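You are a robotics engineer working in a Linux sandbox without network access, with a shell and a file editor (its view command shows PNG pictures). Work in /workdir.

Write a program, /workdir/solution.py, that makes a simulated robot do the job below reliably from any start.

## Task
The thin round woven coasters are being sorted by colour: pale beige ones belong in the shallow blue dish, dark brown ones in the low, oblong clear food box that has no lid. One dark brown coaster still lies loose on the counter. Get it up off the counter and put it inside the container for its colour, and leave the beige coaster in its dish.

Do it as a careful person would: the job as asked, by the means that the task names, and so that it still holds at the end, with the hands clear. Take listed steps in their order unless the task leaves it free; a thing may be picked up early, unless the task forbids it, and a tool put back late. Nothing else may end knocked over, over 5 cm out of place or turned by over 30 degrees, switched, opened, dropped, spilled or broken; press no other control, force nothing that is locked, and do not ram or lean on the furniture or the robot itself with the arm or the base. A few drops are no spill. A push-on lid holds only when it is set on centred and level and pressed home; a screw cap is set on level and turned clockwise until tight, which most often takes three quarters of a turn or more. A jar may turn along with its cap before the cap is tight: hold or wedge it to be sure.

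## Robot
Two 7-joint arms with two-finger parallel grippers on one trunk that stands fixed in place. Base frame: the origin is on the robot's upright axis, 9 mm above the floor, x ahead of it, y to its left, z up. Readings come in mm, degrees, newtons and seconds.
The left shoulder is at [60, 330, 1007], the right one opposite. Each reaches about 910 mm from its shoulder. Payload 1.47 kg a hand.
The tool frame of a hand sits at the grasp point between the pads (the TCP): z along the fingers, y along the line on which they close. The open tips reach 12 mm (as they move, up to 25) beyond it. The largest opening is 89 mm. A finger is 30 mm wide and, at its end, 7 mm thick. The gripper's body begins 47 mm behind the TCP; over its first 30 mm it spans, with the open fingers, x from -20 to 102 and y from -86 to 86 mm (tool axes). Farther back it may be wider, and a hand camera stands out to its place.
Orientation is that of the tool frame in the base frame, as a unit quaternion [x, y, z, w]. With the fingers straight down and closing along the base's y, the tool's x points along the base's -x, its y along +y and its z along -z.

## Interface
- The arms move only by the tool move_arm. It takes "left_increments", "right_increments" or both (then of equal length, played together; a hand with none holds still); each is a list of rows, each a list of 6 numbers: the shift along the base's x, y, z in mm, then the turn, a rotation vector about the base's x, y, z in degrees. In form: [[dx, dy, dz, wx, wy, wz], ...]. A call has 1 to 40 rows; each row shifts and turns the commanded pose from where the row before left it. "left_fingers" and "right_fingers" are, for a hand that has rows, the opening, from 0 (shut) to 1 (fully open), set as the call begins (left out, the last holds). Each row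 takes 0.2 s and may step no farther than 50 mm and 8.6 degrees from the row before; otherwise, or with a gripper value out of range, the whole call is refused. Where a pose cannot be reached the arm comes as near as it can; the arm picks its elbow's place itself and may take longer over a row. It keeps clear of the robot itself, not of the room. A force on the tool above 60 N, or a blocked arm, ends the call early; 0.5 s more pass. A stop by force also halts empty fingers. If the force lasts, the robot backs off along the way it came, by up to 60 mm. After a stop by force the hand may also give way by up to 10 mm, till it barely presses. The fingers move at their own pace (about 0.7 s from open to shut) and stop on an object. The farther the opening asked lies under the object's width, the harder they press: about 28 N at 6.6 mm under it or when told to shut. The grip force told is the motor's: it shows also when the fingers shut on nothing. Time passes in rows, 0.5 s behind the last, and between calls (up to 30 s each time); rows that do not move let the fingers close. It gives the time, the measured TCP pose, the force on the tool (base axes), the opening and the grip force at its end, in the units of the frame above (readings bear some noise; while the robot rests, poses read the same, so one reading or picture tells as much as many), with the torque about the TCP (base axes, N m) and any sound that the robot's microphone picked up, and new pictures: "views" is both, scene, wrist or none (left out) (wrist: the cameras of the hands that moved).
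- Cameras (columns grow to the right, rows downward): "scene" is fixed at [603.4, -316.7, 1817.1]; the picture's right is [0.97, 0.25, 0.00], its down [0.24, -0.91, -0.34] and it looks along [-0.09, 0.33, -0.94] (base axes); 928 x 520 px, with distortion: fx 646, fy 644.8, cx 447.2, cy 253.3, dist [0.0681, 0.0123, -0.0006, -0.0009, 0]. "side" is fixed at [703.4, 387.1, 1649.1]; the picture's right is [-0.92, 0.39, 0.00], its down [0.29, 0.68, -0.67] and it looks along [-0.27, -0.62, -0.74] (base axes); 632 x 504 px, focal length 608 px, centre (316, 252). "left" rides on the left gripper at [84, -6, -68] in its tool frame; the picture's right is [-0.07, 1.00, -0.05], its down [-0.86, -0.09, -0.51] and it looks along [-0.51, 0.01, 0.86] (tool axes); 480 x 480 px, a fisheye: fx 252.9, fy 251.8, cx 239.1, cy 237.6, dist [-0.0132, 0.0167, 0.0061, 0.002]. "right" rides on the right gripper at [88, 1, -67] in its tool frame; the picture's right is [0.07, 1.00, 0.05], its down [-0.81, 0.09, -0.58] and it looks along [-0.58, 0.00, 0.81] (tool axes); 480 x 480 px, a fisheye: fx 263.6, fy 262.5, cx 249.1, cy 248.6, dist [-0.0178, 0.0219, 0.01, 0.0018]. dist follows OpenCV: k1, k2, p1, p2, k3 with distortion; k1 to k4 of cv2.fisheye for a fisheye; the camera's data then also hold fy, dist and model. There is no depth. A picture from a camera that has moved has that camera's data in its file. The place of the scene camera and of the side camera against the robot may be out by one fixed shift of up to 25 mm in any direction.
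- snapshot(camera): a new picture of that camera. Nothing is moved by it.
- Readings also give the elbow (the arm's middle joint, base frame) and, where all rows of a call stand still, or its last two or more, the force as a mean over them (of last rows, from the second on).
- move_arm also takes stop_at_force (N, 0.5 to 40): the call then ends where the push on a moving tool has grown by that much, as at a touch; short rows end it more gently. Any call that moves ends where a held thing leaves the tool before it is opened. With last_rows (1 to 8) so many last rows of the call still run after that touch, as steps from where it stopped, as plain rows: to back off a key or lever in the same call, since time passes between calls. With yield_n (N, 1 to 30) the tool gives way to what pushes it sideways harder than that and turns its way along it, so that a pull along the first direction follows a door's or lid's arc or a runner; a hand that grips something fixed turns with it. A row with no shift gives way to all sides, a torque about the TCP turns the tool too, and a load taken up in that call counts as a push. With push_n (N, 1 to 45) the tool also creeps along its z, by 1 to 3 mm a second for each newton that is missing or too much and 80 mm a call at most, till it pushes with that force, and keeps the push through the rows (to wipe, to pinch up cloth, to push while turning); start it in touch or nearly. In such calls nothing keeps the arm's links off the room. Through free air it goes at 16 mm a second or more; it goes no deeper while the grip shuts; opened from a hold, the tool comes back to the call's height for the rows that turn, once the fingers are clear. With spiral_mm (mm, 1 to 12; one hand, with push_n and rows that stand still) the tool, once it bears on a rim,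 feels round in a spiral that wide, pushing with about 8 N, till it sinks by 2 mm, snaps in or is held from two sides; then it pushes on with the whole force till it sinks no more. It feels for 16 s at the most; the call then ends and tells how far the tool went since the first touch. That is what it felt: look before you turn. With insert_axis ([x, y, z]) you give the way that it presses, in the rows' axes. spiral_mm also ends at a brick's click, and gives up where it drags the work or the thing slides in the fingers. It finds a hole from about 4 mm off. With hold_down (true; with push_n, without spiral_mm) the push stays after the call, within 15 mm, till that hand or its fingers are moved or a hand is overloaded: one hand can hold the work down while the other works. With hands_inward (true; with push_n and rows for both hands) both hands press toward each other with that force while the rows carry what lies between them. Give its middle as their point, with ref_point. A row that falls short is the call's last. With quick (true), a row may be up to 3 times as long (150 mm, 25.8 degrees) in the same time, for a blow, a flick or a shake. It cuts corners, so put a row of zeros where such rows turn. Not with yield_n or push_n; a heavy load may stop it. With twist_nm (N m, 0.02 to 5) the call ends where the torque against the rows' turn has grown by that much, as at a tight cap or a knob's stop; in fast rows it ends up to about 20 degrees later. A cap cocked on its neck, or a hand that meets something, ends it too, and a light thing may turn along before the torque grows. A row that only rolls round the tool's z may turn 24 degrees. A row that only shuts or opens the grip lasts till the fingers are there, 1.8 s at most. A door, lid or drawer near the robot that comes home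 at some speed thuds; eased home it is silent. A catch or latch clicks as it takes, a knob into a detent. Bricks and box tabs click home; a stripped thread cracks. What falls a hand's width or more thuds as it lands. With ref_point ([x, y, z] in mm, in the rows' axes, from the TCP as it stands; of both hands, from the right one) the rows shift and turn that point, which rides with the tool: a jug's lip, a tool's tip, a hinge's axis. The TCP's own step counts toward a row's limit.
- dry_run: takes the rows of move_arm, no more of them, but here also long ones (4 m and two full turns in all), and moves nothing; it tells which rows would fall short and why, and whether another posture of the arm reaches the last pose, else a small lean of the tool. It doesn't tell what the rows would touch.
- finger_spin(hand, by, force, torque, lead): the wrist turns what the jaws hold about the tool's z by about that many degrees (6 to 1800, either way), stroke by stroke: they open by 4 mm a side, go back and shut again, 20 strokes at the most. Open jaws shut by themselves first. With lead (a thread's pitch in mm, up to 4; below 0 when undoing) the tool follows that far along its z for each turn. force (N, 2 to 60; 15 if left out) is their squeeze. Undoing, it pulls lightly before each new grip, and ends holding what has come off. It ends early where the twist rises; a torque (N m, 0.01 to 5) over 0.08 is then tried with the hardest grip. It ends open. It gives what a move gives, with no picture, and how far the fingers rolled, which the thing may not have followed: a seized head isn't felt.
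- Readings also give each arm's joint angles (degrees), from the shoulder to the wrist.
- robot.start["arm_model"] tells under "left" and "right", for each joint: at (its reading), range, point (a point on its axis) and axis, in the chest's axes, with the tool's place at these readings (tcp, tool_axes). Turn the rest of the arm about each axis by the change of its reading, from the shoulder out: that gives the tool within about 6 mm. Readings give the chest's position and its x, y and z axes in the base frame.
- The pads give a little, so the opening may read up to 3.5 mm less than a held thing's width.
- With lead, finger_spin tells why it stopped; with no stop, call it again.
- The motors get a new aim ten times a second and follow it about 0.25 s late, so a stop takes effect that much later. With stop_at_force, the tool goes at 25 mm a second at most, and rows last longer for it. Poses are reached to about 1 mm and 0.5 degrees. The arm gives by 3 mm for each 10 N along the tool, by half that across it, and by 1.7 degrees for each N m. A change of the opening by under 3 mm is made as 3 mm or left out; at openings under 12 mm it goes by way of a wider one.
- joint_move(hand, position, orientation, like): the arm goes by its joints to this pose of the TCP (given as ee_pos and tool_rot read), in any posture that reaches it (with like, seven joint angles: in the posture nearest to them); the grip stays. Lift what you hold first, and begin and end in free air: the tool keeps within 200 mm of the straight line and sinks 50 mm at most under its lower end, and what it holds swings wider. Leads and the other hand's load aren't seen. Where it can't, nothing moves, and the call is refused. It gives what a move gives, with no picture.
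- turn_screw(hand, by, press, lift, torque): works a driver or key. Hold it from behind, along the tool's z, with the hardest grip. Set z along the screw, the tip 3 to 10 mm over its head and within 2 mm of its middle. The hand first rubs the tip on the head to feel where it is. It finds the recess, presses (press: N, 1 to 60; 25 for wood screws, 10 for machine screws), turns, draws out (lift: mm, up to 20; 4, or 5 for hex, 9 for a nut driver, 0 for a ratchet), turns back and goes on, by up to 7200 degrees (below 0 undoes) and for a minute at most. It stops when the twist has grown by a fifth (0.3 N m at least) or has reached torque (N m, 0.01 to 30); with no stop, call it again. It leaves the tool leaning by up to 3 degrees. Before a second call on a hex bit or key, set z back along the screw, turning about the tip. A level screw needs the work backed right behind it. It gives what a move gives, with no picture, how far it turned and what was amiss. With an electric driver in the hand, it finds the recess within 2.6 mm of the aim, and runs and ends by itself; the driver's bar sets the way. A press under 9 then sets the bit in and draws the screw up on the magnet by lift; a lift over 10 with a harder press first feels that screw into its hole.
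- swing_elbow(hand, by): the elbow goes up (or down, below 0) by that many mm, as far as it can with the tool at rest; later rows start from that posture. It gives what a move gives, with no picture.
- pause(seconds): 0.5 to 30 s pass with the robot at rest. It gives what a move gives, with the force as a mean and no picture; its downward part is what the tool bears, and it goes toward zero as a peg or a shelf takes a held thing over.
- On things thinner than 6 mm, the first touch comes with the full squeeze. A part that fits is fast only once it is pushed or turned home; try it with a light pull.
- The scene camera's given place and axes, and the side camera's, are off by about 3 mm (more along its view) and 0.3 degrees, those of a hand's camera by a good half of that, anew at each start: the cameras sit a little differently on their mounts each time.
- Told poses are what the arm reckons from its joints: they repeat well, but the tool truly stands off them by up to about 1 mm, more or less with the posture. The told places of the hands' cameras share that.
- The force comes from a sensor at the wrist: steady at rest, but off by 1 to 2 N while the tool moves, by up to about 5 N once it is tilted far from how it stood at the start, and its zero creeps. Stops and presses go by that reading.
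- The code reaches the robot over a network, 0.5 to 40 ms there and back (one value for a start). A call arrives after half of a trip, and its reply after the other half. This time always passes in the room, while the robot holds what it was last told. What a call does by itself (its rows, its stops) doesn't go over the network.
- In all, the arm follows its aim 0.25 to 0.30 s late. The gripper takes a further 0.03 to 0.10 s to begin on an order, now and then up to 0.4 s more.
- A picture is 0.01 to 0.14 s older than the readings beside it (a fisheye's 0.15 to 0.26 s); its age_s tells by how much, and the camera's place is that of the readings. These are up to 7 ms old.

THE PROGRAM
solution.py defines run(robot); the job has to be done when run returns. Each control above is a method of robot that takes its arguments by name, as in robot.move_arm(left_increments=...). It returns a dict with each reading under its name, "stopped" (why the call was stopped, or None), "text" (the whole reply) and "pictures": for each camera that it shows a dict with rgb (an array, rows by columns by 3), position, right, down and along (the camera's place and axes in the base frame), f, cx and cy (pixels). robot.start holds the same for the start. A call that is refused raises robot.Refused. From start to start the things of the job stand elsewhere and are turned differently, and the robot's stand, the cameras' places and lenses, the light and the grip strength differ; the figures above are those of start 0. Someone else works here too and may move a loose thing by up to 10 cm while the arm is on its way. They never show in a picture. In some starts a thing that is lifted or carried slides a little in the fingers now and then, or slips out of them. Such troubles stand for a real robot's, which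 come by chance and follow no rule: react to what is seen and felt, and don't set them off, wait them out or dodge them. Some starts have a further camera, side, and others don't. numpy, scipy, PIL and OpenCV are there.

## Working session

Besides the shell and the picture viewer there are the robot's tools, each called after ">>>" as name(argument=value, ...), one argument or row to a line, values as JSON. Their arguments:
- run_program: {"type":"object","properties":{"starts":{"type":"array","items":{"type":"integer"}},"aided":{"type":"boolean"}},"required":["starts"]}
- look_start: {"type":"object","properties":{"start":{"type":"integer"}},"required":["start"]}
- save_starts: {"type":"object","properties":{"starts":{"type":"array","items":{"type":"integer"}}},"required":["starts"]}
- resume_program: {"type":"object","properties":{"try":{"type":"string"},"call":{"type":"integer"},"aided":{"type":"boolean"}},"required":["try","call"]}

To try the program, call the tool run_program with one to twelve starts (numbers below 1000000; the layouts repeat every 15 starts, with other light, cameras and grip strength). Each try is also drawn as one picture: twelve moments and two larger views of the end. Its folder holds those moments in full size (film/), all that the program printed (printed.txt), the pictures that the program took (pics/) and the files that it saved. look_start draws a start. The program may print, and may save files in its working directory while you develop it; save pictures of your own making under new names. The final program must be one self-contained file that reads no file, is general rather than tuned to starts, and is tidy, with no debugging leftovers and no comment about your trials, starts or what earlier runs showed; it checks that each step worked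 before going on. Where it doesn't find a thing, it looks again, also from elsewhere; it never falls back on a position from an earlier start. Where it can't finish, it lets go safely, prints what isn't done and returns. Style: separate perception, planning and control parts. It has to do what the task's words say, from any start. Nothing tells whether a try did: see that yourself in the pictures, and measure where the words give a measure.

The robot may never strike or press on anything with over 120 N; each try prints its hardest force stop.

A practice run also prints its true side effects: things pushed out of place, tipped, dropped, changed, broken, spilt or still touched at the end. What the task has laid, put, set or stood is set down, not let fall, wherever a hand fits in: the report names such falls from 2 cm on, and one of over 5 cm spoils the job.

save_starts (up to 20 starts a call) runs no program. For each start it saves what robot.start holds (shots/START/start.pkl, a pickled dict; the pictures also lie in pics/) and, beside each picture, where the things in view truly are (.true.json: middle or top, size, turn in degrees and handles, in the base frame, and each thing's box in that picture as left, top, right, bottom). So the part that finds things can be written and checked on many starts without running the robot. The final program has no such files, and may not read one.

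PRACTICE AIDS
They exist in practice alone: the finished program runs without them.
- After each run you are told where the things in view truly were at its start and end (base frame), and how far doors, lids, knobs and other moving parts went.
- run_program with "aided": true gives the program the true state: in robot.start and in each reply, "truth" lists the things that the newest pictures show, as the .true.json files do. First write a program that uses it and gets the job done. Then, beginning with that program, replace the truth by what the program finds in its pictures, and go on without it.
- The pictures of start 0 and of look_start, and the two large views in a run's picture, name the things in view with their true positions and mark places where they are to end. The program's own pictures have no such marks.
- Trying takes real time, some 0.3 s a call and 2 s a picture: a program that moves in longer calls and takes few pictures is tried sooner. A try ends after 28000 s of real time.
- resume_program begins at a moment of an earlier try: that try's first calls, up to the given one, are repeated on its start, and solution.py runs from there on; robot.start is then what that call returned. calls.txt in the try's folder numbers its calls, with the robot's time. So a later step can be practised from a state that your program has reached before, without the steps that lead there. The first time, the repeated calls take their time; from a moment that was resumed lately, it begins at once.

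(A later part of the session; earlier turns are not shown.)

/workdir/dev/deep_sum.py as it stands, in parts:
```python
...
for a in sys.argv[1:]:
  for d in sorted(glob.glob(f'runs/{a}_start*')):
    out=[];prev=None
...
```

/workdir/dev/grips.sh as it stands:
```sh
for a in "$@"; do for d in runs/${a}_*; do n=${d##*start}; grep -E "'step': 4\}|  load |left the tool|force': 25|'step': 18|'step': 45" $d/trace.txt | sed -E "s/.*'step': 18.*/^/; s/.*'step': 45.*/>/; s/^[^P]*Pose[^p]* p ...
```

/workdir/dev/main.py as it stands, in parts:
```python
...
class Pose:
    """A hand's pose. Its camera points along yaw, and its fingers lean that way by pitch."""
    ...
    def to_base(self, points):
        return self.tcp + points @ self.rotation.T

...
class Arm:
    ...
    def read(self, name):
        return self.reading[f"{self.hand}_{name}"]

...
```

>>> run_program(
  starts=[207,208,209,210,211,212,213,214,215,216,217,218],
  aided=true,
)

```text
start 207: the program ran to its end; ended at 93 s after 51 calls; force stops 0; side effects: none; picture: runs/046_start207/film.png
truly, at the start (base frame, mm): woven coaster middle [625.0, 212.0, 932.0], turned -180.0 degrees; foodbox top [624.0, -13.0, 933.0], turned -150.0 degrees; food box middle [624.0, -13.0, 961.0], turned -150.0 degrees
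truly, at the end (base frame, mm): woven coaster middle [623.0, -12.0, 936.0], turned 131.0 degrees; foodbox top [624.0, -13.0, 933.0], turned -150.0 degrees; back left burner knob middle [541.0, -511.0, 837.0], turned to 0.0 degrees (shut 0.0, open 180.0)
truly, parts that move: back left burner knob turns from 0 (shut) to 180 (open) degrees: 0 at the start, 0 to 0 on the way, 0 at the end; blender pulse button slides from 0 (shut) to 4 (open) mm: -0 at the start, -0 to -0 on the way, -0 at the end; blender high button slides from 0 (shut) to 4 (open) mm: -0 at the start, -0 to -0 on the way, -0 at the end
The dark coaster has been set down in the food box.

start 208: the program ran to its end; ended at 76 s after 42 calls; force stops 0; side effects: none; picture: runs/046_start208/film.png
truly, at the start (base frame, mm): woven coaster middle [604.0, 152.0, 926.0], turned -122.0 degrees; foodbox top [623.0, -4.0, 927.0], turned 5.0 degrees; food box middle [623.0, -4.0, 955.0], turned 5.0 degrees
truly, at the end (base frame, mm): woven coaster middle [623.0, -1.0, 930.0], turned -164.0 degrees; foodbox top [623.0, -4.0, 927.0], turned 5.0 degrees; woven coaster middle [666.0, 450.0, 936.0], turned -86.0 degrees; shallow dish middle [666.0, 450.0, 937.0], turned -86.0 degrees
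The dark coaster has been set down in the food box.

start 209: the program ran to its end; ended at 158 s after 90 calls; force stops 0; side effects: none; picture: runs/046_start209/film.png
truly, at the start (base frame, mm): woven coaster middle [641.0, 94.0, 931.0], turned 95.0 degrees; foodbox top [729.0, -178.0, 932.0], turned 30.0 degrees
truly, at the end (base frame, mm): woven coaster middle [735.0, -171.0, 935.0], turned 19.0 degrees; foodbox top [729.0, -178.0, 932.0], turned 30.0 degrees; food box middle [729.0, -178.0, 961.0], turned 30.0 degrees
The dark coaster has been set down in the food box.

start 210: the program ran to its end; ended at 78 s after 46 calls; force stops 0; side effects: none; picture: runs/046_start210/film.png
truly, at the start (base frame, mm): woven coaster middle [762.0, -27.0, 914.0], turned -79.0 degrees; foodbox top [571.0, -172.0, 915.0], turned 126.0 degrees; food box middle [571.0, -172.0, 944.0], turned 126.0 degrees
truly, at the end (base frame, mm): woven coaster middle [569.0, -172.0, 918.0], turned -88.0 degrees; foodbox top [571.0, -172.0, 915.0], turned 126.0 degrees; food box middle [571.0, -172.0, 944.0], turned 126.0 degrees
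The dark coaster has been set down in the food box.

start 211: the program ran to its end; ended at 81 s after 42 calls; force stops 0; side effects: none; picture: runs/046_start211/film.png
truly, at the start (base frame, mm): woven coaster middle [600.0, 250.0, 932.0], turned 128.0 degrees; foodbox top [668.0, 96.0, 933.0], turned -173.0 degrees; food box middle [668.0, 96.0, 961.0], turned -173.0 degrees
truly, at the end (base frame, mm): woven coaster middle [670.0, 99.0, 936.0], turned 41.0 degrees; foodbox top [668.0, 96.0, 933.0], turned -173.0 degrees; woven coaster middle [699.0, 495.0, 942.0], turned -85.0 degrees; shallow dish middle [699.0, 495.0, 944.0], turned -85.0 degrees; back left burner knob middle [545.0, -475.0, 837.0], turned to 0.0 degrees (shut 0.0, open 180.0); food box middle [668.0, 96.0, 961.0], turned -173.0 degrees
truly, parts that move: back left burner knob turns from 0 (shut) to 180 (open) degrees: 0 at the start, 0 to 0 on the way, 0 at the end
The dark coaster has been set down in the food box.

start 212: the program ran to its end; ended at 80 s after 45 calls; force stops 0; side effects: none; picture: runs/046_start212/film.png
truly, at the start (base frame, mm): woven coaster middle [682.0, 147.0, 928.0], turned 30.0 degrees; foodbox top [762.0, -87.0, 929.0], turned -116.0 degrees
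truly, at the end (base frame, mm): woven coaster middle [764.0, -78.0, 932.0], turned -37.0 degrees; foodbox top [762.0, -87.0, 929.0], turned -116.0 degrees
The dark coaster has been set down in the food box.

start 213: the program ran to its end; ended at 82 s after 44 calls; force stops 0; side effects: none; picture: runs/046_start213/film.png
truly, at the start (base frame, mm): woven coaster middle [597.0, 258.0, 918.0], turned -171.0 degrees; foodbox top [648.0, -18.0, 919.0], turned -106.0 degrees
truly, at the end (base frame, mm): woven coaster middle [646.0, -18.0, 922.0], turned -140.0 degrees; foodbox top [648.0, -18.0, 919.0], turned -106.0 degrees; woven coaster middle [627.0, 397.0, 928.0], turned -88.0 degrees; shallow dish middle [627.0, 397.0, 930.0], turned -88.0 degrees; back left burner knob middle [471.0, -502.0, 823.0], turned to 0.0 degrees (shut 0.0, open 180.0)
truly, parts that move: back left burner knob turns from 0 (shut) to 180 (open) degrees: 0 at the start, 0 to 0 on the way, 0 at the end
The dark coaster has been set down in the food box.

start 214: the program ran to its end; ended at 85 s after 46 calls; force stops 0; side effects: none; picture: runs/046_start214/film.png
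truly, at the start (base frame, mm): woven coaster middle [680.0, 101.0, 932.0], turned 69.0 degrees; foodbox top [750.0, -74.0, 933.0], turned -37.0 degrees
truly, at the end (base frame, mm): woven coaster middle [748.0, -76.0, 936.0], turned 131.0 degrees; foodbox top [750.0, -74.0, 933.0], turned -37.0 degrees; woven coaster middle [744.0, 366.0, 942.0], turned -89.0 degrees; shallow dish middle [744.0, 366.0, 944.0], turned -89.0 degrees
The dark coaster has been set down in the food box.

start 215: the program ran to its end; ended at 77 s after 41 calls; force stops 0; side effects: none; picture: runs/046_start215/film.png
truly, at the start (base frame, mm): woven coaster middle [607.0, 144.0, 925.0], turned -92.0 degrees; foodbox top [596.0, -119.0, 926.0], turned -4.0 degrees; food box middle [596.0, -119.0, 955.0], turned -4.0 degrees
truly, at the end (base frame, mm): woven coaster middle [604.0, -116.0, 929.0], turned -172.0 degrees; foodbox top [596.0, -119.0, 926.0], turned -4.0 degrees; food box middle [596.0, -119.0, 955.0], turned -4.0 degrees; woven coaster middle [708.0, 385.0, 936.0], turned -90.0 degrees; shallow dish middle [708.0, 385.0, 937.0], turned -90.0 degrees
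truly, parts that move: igniter button slides from 0 (shut) to 4 (open) mm: -0 at the start, -0 to -0 on the way, -0 at the end
The dark coaster has been set down in the food box.

start 216: the program ran to its end; ended at 78 s after 43 calls; force stops 0; side effects: none; picture: runs/046_start216/film.png
truly, at the start (base frame, mm): woven coaster middle [653.0, 214.0, 924.0], turned -168.0 degrees; foodbox top [706.0, 35.0, 925.0], turned -52.0 degrees; food box middle [706.0, 35.0, 953.0], turned -52.0 degrees
truly, at the end (base frame, mm): woven coaster middle [710.0, 28.0, 928.0], turned -177.0 degrees; foodbox top [706.0, 35.0, 925.0], turned -52.0 degrees; woven coaster middle [656.0, 488.0, 934.0], turned -84.0 degrees; shallow dish middle [656.0, 488.0, 936.0], turned -84.0 degrees
The dark coaster has been set down in the food box.

start 217: the program ran to its end; ended at 77 s after 44 calls; force stops 0; side effects: none; picture: runs/046_start217/film.png
truly, at the start (base frame, mm): woven coaster middle [623.0, 135.0, 921.0], turned 84.0 degrees; foodbox top [612.0, -32.0, 922.0], turned 59.0 degrees; food box middle [612.0, -32.0, 951.0], turned 59.0 degrees
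truly, at the end (base frame, mm): woven coaster middle [612.0, -32.0, 925.0], turned 25.0 degrees; foodbox top [612.0, -32.0, 922.0], turned 59.0 degrees; woven coaster middle [740.0, 392.0, 932.0], turned -95.0 degrees; shallow dish middle [740.0, 392.0, 933.0], turned -95.0 degrees
The dark coaster has been set down in the food box.

start 218: the program ran to its end; ended at 78 s after 45 calls; force stops 0; side effects: none; picture: runs/046_start218/film.png
truly, at the start (base frame, mm): woven coaster middle [642.0, 152.0, 919.0], turned -29.0 degrees; foodbox top [693.0, -129.0, 920.0], turned -59.0 degrees; food box middle [693.0, -129.0, 948.0], turned -59.0 degrees
truly, at the end (base frame, mm): woven coaster middle [693.0, -130.0, 923.0], turned -25.0 degrees; foodbox top [693.0, -129.0, 920.0], turned -59.0 degrees; food box middle [693.0, -129.0, 948.0], turned -59.0 degrees
The dark coaster has been set down in the food box.
```

```bash
cd /workdir && python3 dev/sum.py 046; sh dev/grips.sh 046
```

```text
046_start207 L12 l survey pick! put_back pick place free  coaster[625.0, 212.0]->[621.0, 303.0] end[-1.  1.  3.] | 
046_start208 L13 l survey pick place free  end[0. 3. 3.] | 
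046_start209 L14 r survey pick! put_back pick place! free put_back pick track! place free  coaster[641.0, 94.0]->[623.0, 163.0] end[6. 7. 3.] | 
046_start210 L0 r survey pick track! place free  end[-2.  0.  3.] | 
046_start211 L1 l survey pick place free  end[2. 3. 3.] | 
046_start212 L2 r survey pick track! place free  end[2. 9. 3.] | 
046_start213 L3 l survey pick place free  end[-2.  0.  3.] | 
046_start214 L4 r survey pick track! place free  end[-2. -2.  3.] | 
046_start215 L5 l survey pick place free  end[8. 3. 3.] | 
046_start216 L6 l survey pick place free  end[ 4. -7.  3.] | 
046_start217 L7 l survey pick place free  end[0. 0. 3.] | 
046_start218 L8 r survey pick track! place free  end[ 0. -1.  3.] | 
L0 046_start210 | p30 (20..50T) 5.6@35 (20..50T) 7.0@35 (20..50T) 8.0@35 (20..50T) 7.9@40 ^ 7.9@40 > 8.1@40 ^ 
L1 046_start211 | p5 (-5..40T) 5.5@16 (-5..40T) 9.9@16 (-5..40T) 10.1@21 ^ 9.9@21 > 9.8@21 ^ 
L2 046_start212 | p35 (25..50T) 7.5@35 (25..50T) 7.7@40 (25..50T) 9.2@40 (25..50T) 8.7@40 ^ 9.1@40 > 7.6@40 ^ 
L3 046_start213 | p0 (-5..30T) 7.6@5 (-5..30T) 8.5@10 (-5..30T) 8.8@15 (-5..30T) 9.5@15 ^ 11.3@10 > 11.0@10 ^ 
L4 046_start214 | p35 (25..60T) 7.1@40 (25..60T) 8.2@40 (25..60T) 9.0@40 (25..60T) 8.8@45 ^ 8.4@45 > 8.5@45 ^ 
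L5 046_start215 | p15 (-5..40T) 9.7@20 (-5..40T) 13.0@25 ^ 13.5@25 > 13.2@25 ^ 
L6 046_start216 | p10 (-5..25T) 6.2@15 (-5..25T) 8.9@15 (-5..25T) 9.0@15 (-5..25T) 9.3@15 ^ 9.3@15 > 9.0@15 ^ 
L7 046_start217 | p5 (-5..15T) 4.1@10 (-5..15T) 5.6@10 (-5..15T) 5.8@10 (-5..15T) 6.5@10 ^ 5.3@10 > 5.8@10 ^ 
L8 046_start218 | p30 (20..45T) 7.9@30 (20..45T) 7.6@35 (20..45T) 7.9@35 (20..45T) 8.4@35 ^ 7.6@35 > 7.8@35 ^ 
L12 046_start207 ^ | p5 (-5..40T) 7.6@10 (-5..40T) 8.9@15 (-5..40T) 13.1@15 ^ 10.0@20 > 10.5@20 ^ 
L13 046_start208 | p20 (5..40T) 7.6@31 (5..40T) 9.9@26 (5..40T) 11.7@26 ^ 12.1@26 > 12.4@26 ^ 
L14 046_start209 ^ | p30 (15..45T) 7.4@35 (15..45T) 8.9@35 (15..45T) 9.3@35 (15..45T) 9.5@35 ^ 3.3@40 ^ ^ | p35 (20..50T) 6.7@40 (20..50T) 8.5@40 (20..50T) 9.9@40 (20..50T) 10.1@40 ^ 11.2@40 > 8.2@40 ^ 
```

View /workdir/runs/046_start209/film.png

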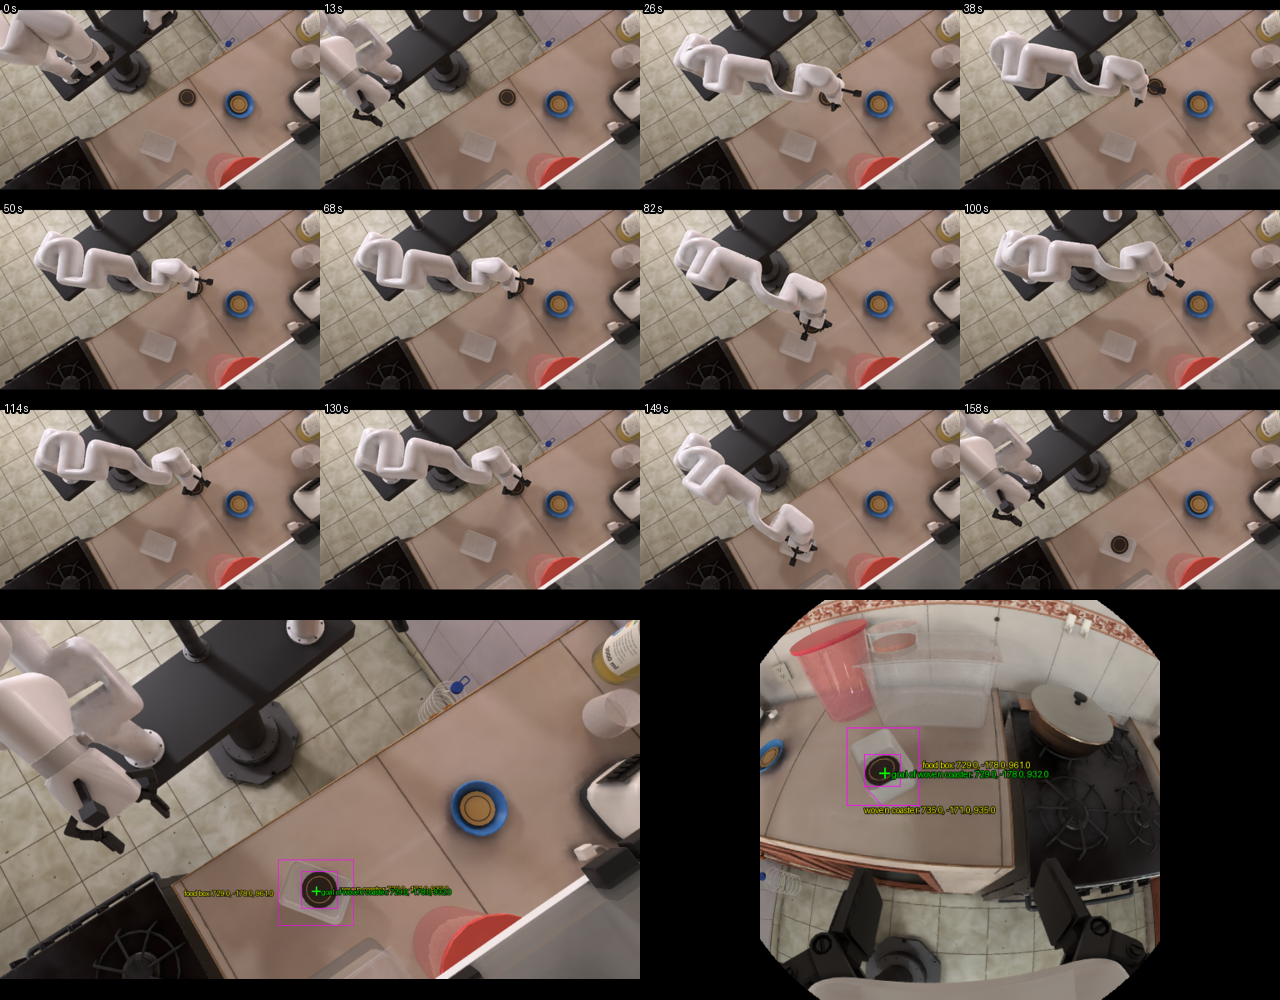

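>>> run_program(
  starts=[152,153,155,158,164,120,125,134,138,146,102,122],
  aided=true,
)

```text
start 152: the program ran to its end; ended at 128 s after 71 calls; force stops 0; side effects: none; picture: runs/047_start152/film.png
truly, at the start (base frame, mm): woven coaster middle [682.0, 147.0, 928.0], turned 30.0 degrees; foodbox top [762.0, -87.0, 929.0], turned -116.0 degrees
truly, at the end (base frame, mm): woven coaster middle [759.0, -85.0, 932.0], turned -15.0 degrees; foodbox top [762.0, -87.0, 929.0], turned -116.0 degrees
The dark coaster has been set down in the food box.

start 153: the program ran to its end; ended at 89 s after 46 calls; force stops 0; side effects: none; picture: runs/047_start153/film.png
truly, at the start (base frame, mm): woven coaster middle [597.0, 258.0, 918.0], turned -171.0 degrees; foodbox top [648.0, -18.0, 919.0], turned -106.0 degrees; food box middle [648.0, -18.0, 947.0], turned -106.0 degrees
truly, at the end (base frame, mm): woven coaster middle [645.0, -16.0, 922.0], turned -117.0 degrees; foodbox top [648.0, -18.0, 919.0], turned -106.0 degrees; woven coaster middle [627.0, 397.0, 928.0], turned -88.0 degrees; shallow dish middle [627.0, 397.0, 930.0], turned -88.0 degrees; back left burner knob middle [471.0, -502.0, 823.0], turned to 0.0 degrees (shut 0.0, open 180.0)
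truly, parts that move: back left burner knob turns from 0 (shut) to 180 (open) degrees: 0 at the start, 0 to 0 on the way, 0 at the end
The dark coaster has been set down in the food box.

start 155: the program ran to its end; ended at 89 s after 44 calls; force stops 0; side effects: none; picture: runs/047_start155/film.png
truly, at the start (base frame, mm): woven coaster middle [607.0, 144.0, 925.0], turned -92.0 degrees; foodbox top [596.0, -119.0, 926.0], turned -4.0 degrees; food box middle [596.0, -119.0, 955.0], turned -4.0 degrees
truly, at the end (base frame, mm): woven coaster middle [604.0, -117.0, 929.0], turned -150.0 degrees; foodbox top [596.0, -119.0, 926.0], turned -4.0 degrees; food box middle [596.0, -119.0, 955.0], turned -4.0 degrees; woven coaster middle [708.0, 385.0, 936.0], turned -90.0 degrees; shallow dish middle [708.0, 385.0, 937.0], turned -90.0 degrees
truly, parts that move: igniter button slides from 0 (shut) to 4 (open) mm: -0 at the start, -0 to -0 on the way, -0 at the end
The dark coaster has been set down in the food box.

start 158: the program ran to its end; ended at 90 s after 55 calls; force stops 0; side effects: none; picture: runs/047_start158/film.png
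truly, at the start (base frame, mm): woven coaster middle [642.0, 152.0, 919.0], turned -29.0 degrees; foodbox top [693.0, -129.0, 920.0], turned -59.0 degrees
truly, at the end (base frame, mm): woven coaster middle [691.0, -130.0, 923.0], turned -25.0 degrees; foodbox top [693.0, -129.0, 920.0], turned -59.0 degrees; food box middle [693.0, -129.0, 948.0], turned -59.0 degrees
truly, parts that move: blender pulse button slides from 0 (shut) to 4 (open) mm: -0 at the start, -0 to -0 on the way, -0 at the end; blender high button slides from 0 (shut) to 4 (open) mm: -0 at the start, -0 to -0 on the way, -0 at the end; blender medium button slides from 0 (shut) to 4 (open) mm: -0 at the start, -0 to -0 on the way, -0 at the end
The dark coaster has been set down in the food box.

start 164: the program ran to its end; ended at 98 s after 56 calls; force stops 0; side effects: none; picture: runs/047_start164/film.png
truly, at the start (base frame, mm): woven coaster middle [641.0, 94.0, 931.0], turned 95.0 degrees; foodbox top [729.0, -178.0, 932.0], turned 30.0 degrees
truly, at the end (base frame, mm): woven coaster middle [735.0, -172.0, 935.0], turned 19.0 degrees; foodbox top [729.0, -178.0, 932.0], turned 30.0 degrees; food box middle [729.0, -178.0, 961.0], turned 30.0 degrees
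The dark coaster has been set down in the food box.

start 120: the program ran to its end; ended at 79 s after 45 calls; force stops 0; side effects: none; picture: runs/047_start120/film.png
truly, at the start (base frame, mm): woven coaster middle [762.0, -27.0, 914.0], turned -79.0 degrees; foodbox top [571.0, -172.0, 915.0], turned 126.0 degrees; food box middle [571.0, -172.0, 944.0], turned 126.0 degrees
truly, at the end (base frame, mm): woven coaster middle [568.0, -173.0, 918.0], turned -88.0 degrees; foodbox top [571.0, -172.0, 915.0], turned 126.0 degrees; food box middle [571.0, -172.0, 944.0], turned 126.0 degrees
The dark coaster has been set down in the food box.

start 125: the program ran to its end; ended at 162 s after 90 calls; force stops 0; side effects: none; picture: runs/047_start125/film.png
truly, at the start (base frame, mm): woven coaster middle [607.0, 144.0, 925.0], turned -92.0 degrees; foodbox top [596.0, -119.0, 926.0], turned -4.0 degrees; food box middle [596.0, -119.0, 955.0], turned -4.0 degrees
truly, at the end (base frame, mm): woven coaster middle [605.0, -118.0, 929.0], turned -127.0 degrees; foodbox top [596.0, -119.0, 926.0], turned -4.0 degrees; food box middle [596.0, -119.0, 955.0], turned -4.0 degrees; woven coaster middle [708.0, 385.0, 936.0], turned -90.0 degrees; shallow dish middle [708.0, 385.0, 937.0], turned -90.0 degrees
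truly, parts that move: igniter button slides from 0 (shut) to 4 (open) mm: -0 at the start, -0 to -0 on the way, -0 at the end
The dark coaster has been set down in the food box.

start 134: the program ran to its end; ended at 87 s after 46 calls; force stops 0; side effects: none; picture: runs/047_start134/film.png
truly, at the start (base frame, mm): woven coaster middle [641.0, 94.0, 931.0], turned 95.0 degrees; foodbox top [729.0, -178.0, 932.0], turned 30.0 degrees
truly, at the end (base frame, mm): woven coaster middle [735.0, -173.0, 935.0], turned -3.0 degrees; foodbox top [729.0, -178.0, 932.0], turned 30.0 degrees; food box middle [729.0, -178.0, 961.0], turned 30.0 degrees
The dark coaster has been set down in the food box.

start 138: the program ran to its end; ended at 80 s after 46 calls; force stops 0; side effects: none; picture: runs/047_start138/film.png
truly, at the start (base frame, mm): woven coaster middle [597.0, 258.0, 918.0], turned -171.0 degrees; foodbox top [648.0, -18.0, 919.0], turned -106.0 degrees; food box middle [648.0, -18.0, 947.0], turned -106.0 degrees
truly, at the end (base frame, mm): woven coaster middle [646.0, -18.0, 922.0], turned -162.0 degrees; foodbox top [648.0, -18.0, 919.0], turned -106.0 degrees; woven coaster middle [627.0, 397.0, 928.0], turned -88.0 degrees; shallow dish middle [627.0, 397.0, 930.0], turned -88.0 degrees; back left burner knob middle [471.0, -502.0, 823.0], turned to 0.0 degrees (shut 0.0, open 180.0)
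truly, parts that move: back left burner knob turns from 0 (shut) to 180 (open) degrees: 0 at the start, 0 to 0 on the way, 0 at the end
The dark coaster has been set down in the food box.

start 146: the program ran to its end; ended at 106 s after 55 calls; force stops 0; side effects: none; picture: runs/047_start146/film.png
truly, at the start (base frame, mm): woven coaster middle [679.0, 104.0, 931.0], turned -176.0 degrees; foodbox top [711.0, -35.0, 932.0], turned -180.0 degrees; food box middle [711.0, -35.0, 960.0], turned -180.0 degrees
truly, at the end (base frame, mm): woven coaster middle [717.0, -36.0, 935.0], turned 124.0 degrees; foodbox top [711.0, -35.0, 932.0], turned -180.0 degrees
The dark coaster has been set down in the food box.

start 102: the program ran to its end; ended at 83 s after 43 calls; force stops 0; side effects: none; picture: runs/047_start102/film.png
truly, at the start (base frame, mm): woven coaster middle [625.0, 212.0, 932.0], turned -180.0 degrees; foodbox top [624.0, -13.0, 933.0], turned -150.0 degrees; food box middle [624.0, -13.0, 961.0], turned -150.0 degrees
truly, at the end (base frame, mm): woven coaster middle [623.0, -11.0, 936.0], turned 132.0 degrees; foodbox top [624.0, -13.0, 933.0], turned -150.0 degrees; back left burner knob middle [541.0, -511.0, 837.0], turned to 0.0 degrees (shut 0.0, open 180.0)
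truly, parts that move: back left burner knob turns from 0 (shut) to 180 (open) degrees: 0 at the start, 0 to 0 on the way, 0 at the end
The dark coaster has been set down in the food box.

start 122: the program ran to its end; ended at 80 s after 45 calls; force stops 0; side effects: none; picture: runs/047_start122/film.png
truly, at the start (base frame, mm): woven coaster middle [682.0, 147.0, 928.0], turned 30.0 degrees; foodbox top [762.0, -87.0, 929.0], turned -116.0 degrees
truly, at the end (base frame, mm): woven coaster middle [763.0, -77.0, 932.0], turned -36.0 degrees; foodbox top [762.0, -87.0, 929.0], turned -116.0 degrees
The dark coaster has been set down in the food box.
```

```bash
cd /workdir && python3 dev/sum.py 047; sh dev/grips.sh 047
```

```text
047_start102 L12 l survey pick place free  end[-1.  2.  3.] | 
047_start120 L0 r survey pick track! place free  end[-3. -1.  3.] | 
047_start122 L2 r survey pick track! place free  end[ 1. 10.  3.] | 
047_start125 L5 l survey pick place! free put_back pick STOP: the held thing left the tool; the comma place! put_back pick place free  end[9. 1. 3.] | 
047_start134 L14 r survey pick track! place free  end[6. 5. 3.] | 
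047_start138 L3 l survey pick! put_back pick place free  coaster[597.0, 258.0]->[587.0, 185.0] end[-2.  0.  3.] | 
047_start146 L11 l survey pick! put_back pick place free  coaster[679.0, 104.0]->[638.0, 140.0] end[ 6. -1.  3.] | 
047_start152 L2 r survey pick STOP: the held thing left the tool; the comma place! put_back pick track! place free  end[-3.  2.  3.] | 
047_start153 L3 l survey pick place free  end[-3.  2.  3.] | 
047_start155 L5 l survey pick place free  end[8. 2. 3.] | 
047_start158 L8 r survey pick! put_back pick track! place free  coaster[642.0, 152.0]->[643.0, 230.0] end[-2. -1.  3.] | 
047_start164 L14 r survey pick! put_back pick track! place free  coaster[641.0, 94.0]->[628.0, 38.0] end[6. 6. 3.] | 
L0 047_start120 | p30 (20..50T) 7.0@30 (20..50T) 7.5@35 (20..50T) 8.4@35 (20..50T) 9.4@35 ^ 7.7@40 > 8.0@40 ^ 
L2 047_start122 | p35 (25..50T) 7.2@35 (25..50T) 8.0@40 (25..50T) 8.5@40 (25..50T) 9.6@40 ^ 9.2@40 > 8.5@40 ^ 
L2 047_start152 | p35 (25..50T) 6.8@35 (25..50T) 7.6@40 (25..50T) 5.1@40 (25..50T) 4.4@40 SLIP ^ | p35 (25..50T) 6.5@40 (25..50T) 7.1@40 (25..50T) 7.4@40 (25..50T) 7.9@40 ^ 7.2@51 > 5.6@51 ^ 
L3 047_start138 ^ | p10 (-5..35T) 10.6@15 ^ 9.2@15 > 9.6@15 ^ 
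L3 047_start153 | p10 (-5..50T) 6.5@21 (-5..50T) 9.3@26 (-5..50T) 7.4@21 (-5..50T) 11.7@26 ^ 9.9@31 > 5.8@31 ^ 
L5 047_start125 | p15 (-5..40T) 9.8@20 (-5..40T) 11.4@25 ^ 6.0@25 ^ | p15 (-5..40T) 8.9@20 (-5..40T) 10.2@25 SLIP ^ ^ | p5 (-5..45T) 8.8@10 (-5..45T) 11.1@21 ^ 11.4@21 > 11.0@21 ^ 
L5 047_start155 | p15 (-5..40T) 4.7@20 (-5..40T) 7.0@25 (-5..40T) 9.3@25 (-5..40T) 10.0@25 ^ 9.8@25 > 10.1@25 ^ 
L8 047_start158 ^ | p40 (30..50T) 7.1@40 (30..50T) 5.8@40 (30..50T) 7.2@40 (30..50T) 6.4@40 ^ 7.9@40 > 6.5@40 ^ 
L11 047_start146 ^ | p30 (-5..40T) 7.3@30 (-5..40T) 4.8@35 (-5..40T) 6.5@30 (-5..40T) 7.7@25 ^ 6.9@25 > 7.0@25 ^ 
L12 047_start102 | p5 (-5..40T) 5.9@16 (-5..40T) 8.7@21 (-5..40T) 10.3@21 ^ 10.7@21 > 11.0@21 ^ 
L14 047_start134 | p25 (10..45T) 7.3@30 (10..45T) 8.3@35 (10..45T) 8.8@35 (10..45T) 10.6@30 ^ 10.3@30 > 10.8@30 ^ 
L14 047_start164 ^ | p15 (0..45T) 8.4@26 (0..45T) 3.9@21 (0..45T) 8.0@26 (0..45T) 12.3@26 ^ 12.8@26 > 12.8@26 ^ 
```

```bash
cd /workdir && cat > dev/rel.py <<'E'
import sys,glob,re,ast,numpy as np
sys.path.insert(0,'dev'); from main import *
def P(t):
    m=re.findall(r'Pose\[([^]]*)\] y(-?\d+) p(-?\d+) r(-?\d+)',t)[-1]
    return Pose(np.array(m[0].split(),float),*map(float,m[1:]))
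rows=[]
for a in sys.argv[1:]:
  for d in glob.glob(f'runs/{a}_start*'):
    n=int(d.split('start')[1]); L=open(d+'/trace.txt').read().split('\n')
    ks=[k for k,l in enumerate(L) if 'place  -> True' in l]
    if not ks: continue
    k=ks[-1]; rel=P(L[k-1]); stop='STOP' in L[k-2]
    last=lambda key:[l for l in L[:k] if key in l][-1]
    ld=last('  load '); face=np.array(ast.literal_eval(ld[ld.index('['):ld.index(']')+1])); tilt=float(ld.split('tilt ')[1].split()[0])
    g=P(last("'step': 4}")); counter=g.seat[2]-1
    up=P([l for l in L[k:] if ' move ' in l][0])
    short=up.seat[2]-9-rel.seat[2]
    rows.append((n%15,d[5:],f"grasp p{g.pitch:.0f} load {tilt:.0f} release p{rel.pitch:.0f} r{rel.roll:.0f} turn {rel.yaw-g.yaw:.0f} fall {rel.to_base(face)[2]+short-counter-10:.1f} short {short:.1f}",'STOP' if stop else ''))
for r in sorted(rows): print(*r)
E
python3 dev/rel.py 042 046 047
```

```text
0 042_start195 grasp p35 load 40 release p20 r-0 turn -9 fall 15.7 short -0.3 
0 046_start210 grasp p30 load 40 release p25 r-0 turn -8 fall 15.4 short 0.0 
0 047_start120 grasp p30 load 40 release p20 r-0 turn -10 fall 15.6 short -0.5 
1 042_start196 grasp p5 load 15 release p0 r0 turn -89 fall 13.3 short -0.6 
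1 046_start211 grasp p5 load 21 release p5 r0 turn -88 fall 13.4 short 0.2 
2 042_start197 grasp p35 load 40 release p20 r0 turn -67 fall 16.1 short 0.1 
2 046_start212 grasp p35 load 40 release p20 r4 turn -68 fall 15.4 short -0.9 
2 047_start122 grasp p35 load 40 release p20 r4 turn -66 fall 15.9 short -0.4 
2 047_start152 grasp p35 load 51 release p25 r0 turn -46 fall 21.2 short 1.0 
3 042_start198 grasp p0 load 5 release p10 r-0 turn 32 fall 11.8 short 0.9 
3 046_start213 grasp p0 load 10 release p10 r-0 turn 32 fall 17.0 short 0.3 
3 047_start138 grasp p10 load 15 release p10 r-0 turn 8 fall 13.8 short -0.1 
3 047_start153 grasp p10 load 31 release p10 r-0 turn 54 fall 16.6 short -0.1 
4 042_start199 grasp p35 load 35 release p20 r-0 turn -3 fall 11.9 short -0.5 
4 046_start214 grasp p35 load 45 release p25 r-0 turn 63 fall 15.2 short -0.8 
5 042_start200 grasp p15 load 25 release p10 r0 turn -60 fall 15.0 short -0.4 
5 046_start215 grasp p15 load 25 release p5 r4 turn -80 fall 16.5 short 0.2 
5 047_start125 grasp p5 load 21 release p10 r4 turn -40 fall 15.8 short -0.2 
5 047_start155 grasp p15 load 25 release p10 r4 turn -59 fall 14.7 short 0.4 
6 042_start201 grasp p15 load 20 release p10 r-4 turn -52 fall 15.6 short 0.4 
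6 046_start216 grasp p10 load 15 release p10 r-4 turn -10 fall 15.3 short 0.3 
7 042_start202 grasp p0 load 0 release p5 r-0 turn -58 fall 13.8 short 0.0 
7 046_start217 grasp p5 load 10 release p5 r-0 turn -59 fall 8.3 short -1.1 
8 042_start203 grasp p30 load 35 release p15 r-0 turn 4 fall 15.9 short -0.1 
8 046_start218 grasp p30 load 35 release p20 r-0 turn 3 fall 13.0 short -0.9 
8 047_start158 grasp p40 load 40 release p25 r-0 turn 0 fall 15.6 short 0.1 
9 042_start204 grasp p35 load 40 release p20 r0 turn -81 fall 17.3 short 1.2 
10 042_start205 grasp p35 load 40 release p25 r-0 turn 5 fall 12.9 short 0.5 
11 042_start206 grasp p30 load 24 release p30 r4 turn 7 fall 19.9 short -0.2 
11 047_start146 grasp p30 load 25 release p30 r4 turn -61 fall 19.8 short -0.2 
12 046_start207 grasp p5 load 20 release p5 r0 turn -51 fall 13.4 short -0.5 
12 047_start102 grasp p5 load 21 release p5 r0 turn -47 fall 15.1 short 0.4 
13 046_start208 grasp p20 load 26 release p10 r0 turn -42 fall 16.9 short 0.8 
14 046_start209 grasp p35 load 40 release p20 r4 turn -78 fall 16.8 short 0.5 
14 047_start134 grasp p25 load 30 release p15 r4 turn -99 fall 15.7 short 0.0 
14 047_start164 grasp p15 load 26 release p10 r4 turn -77 fall 15.0 short 0.0 
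```

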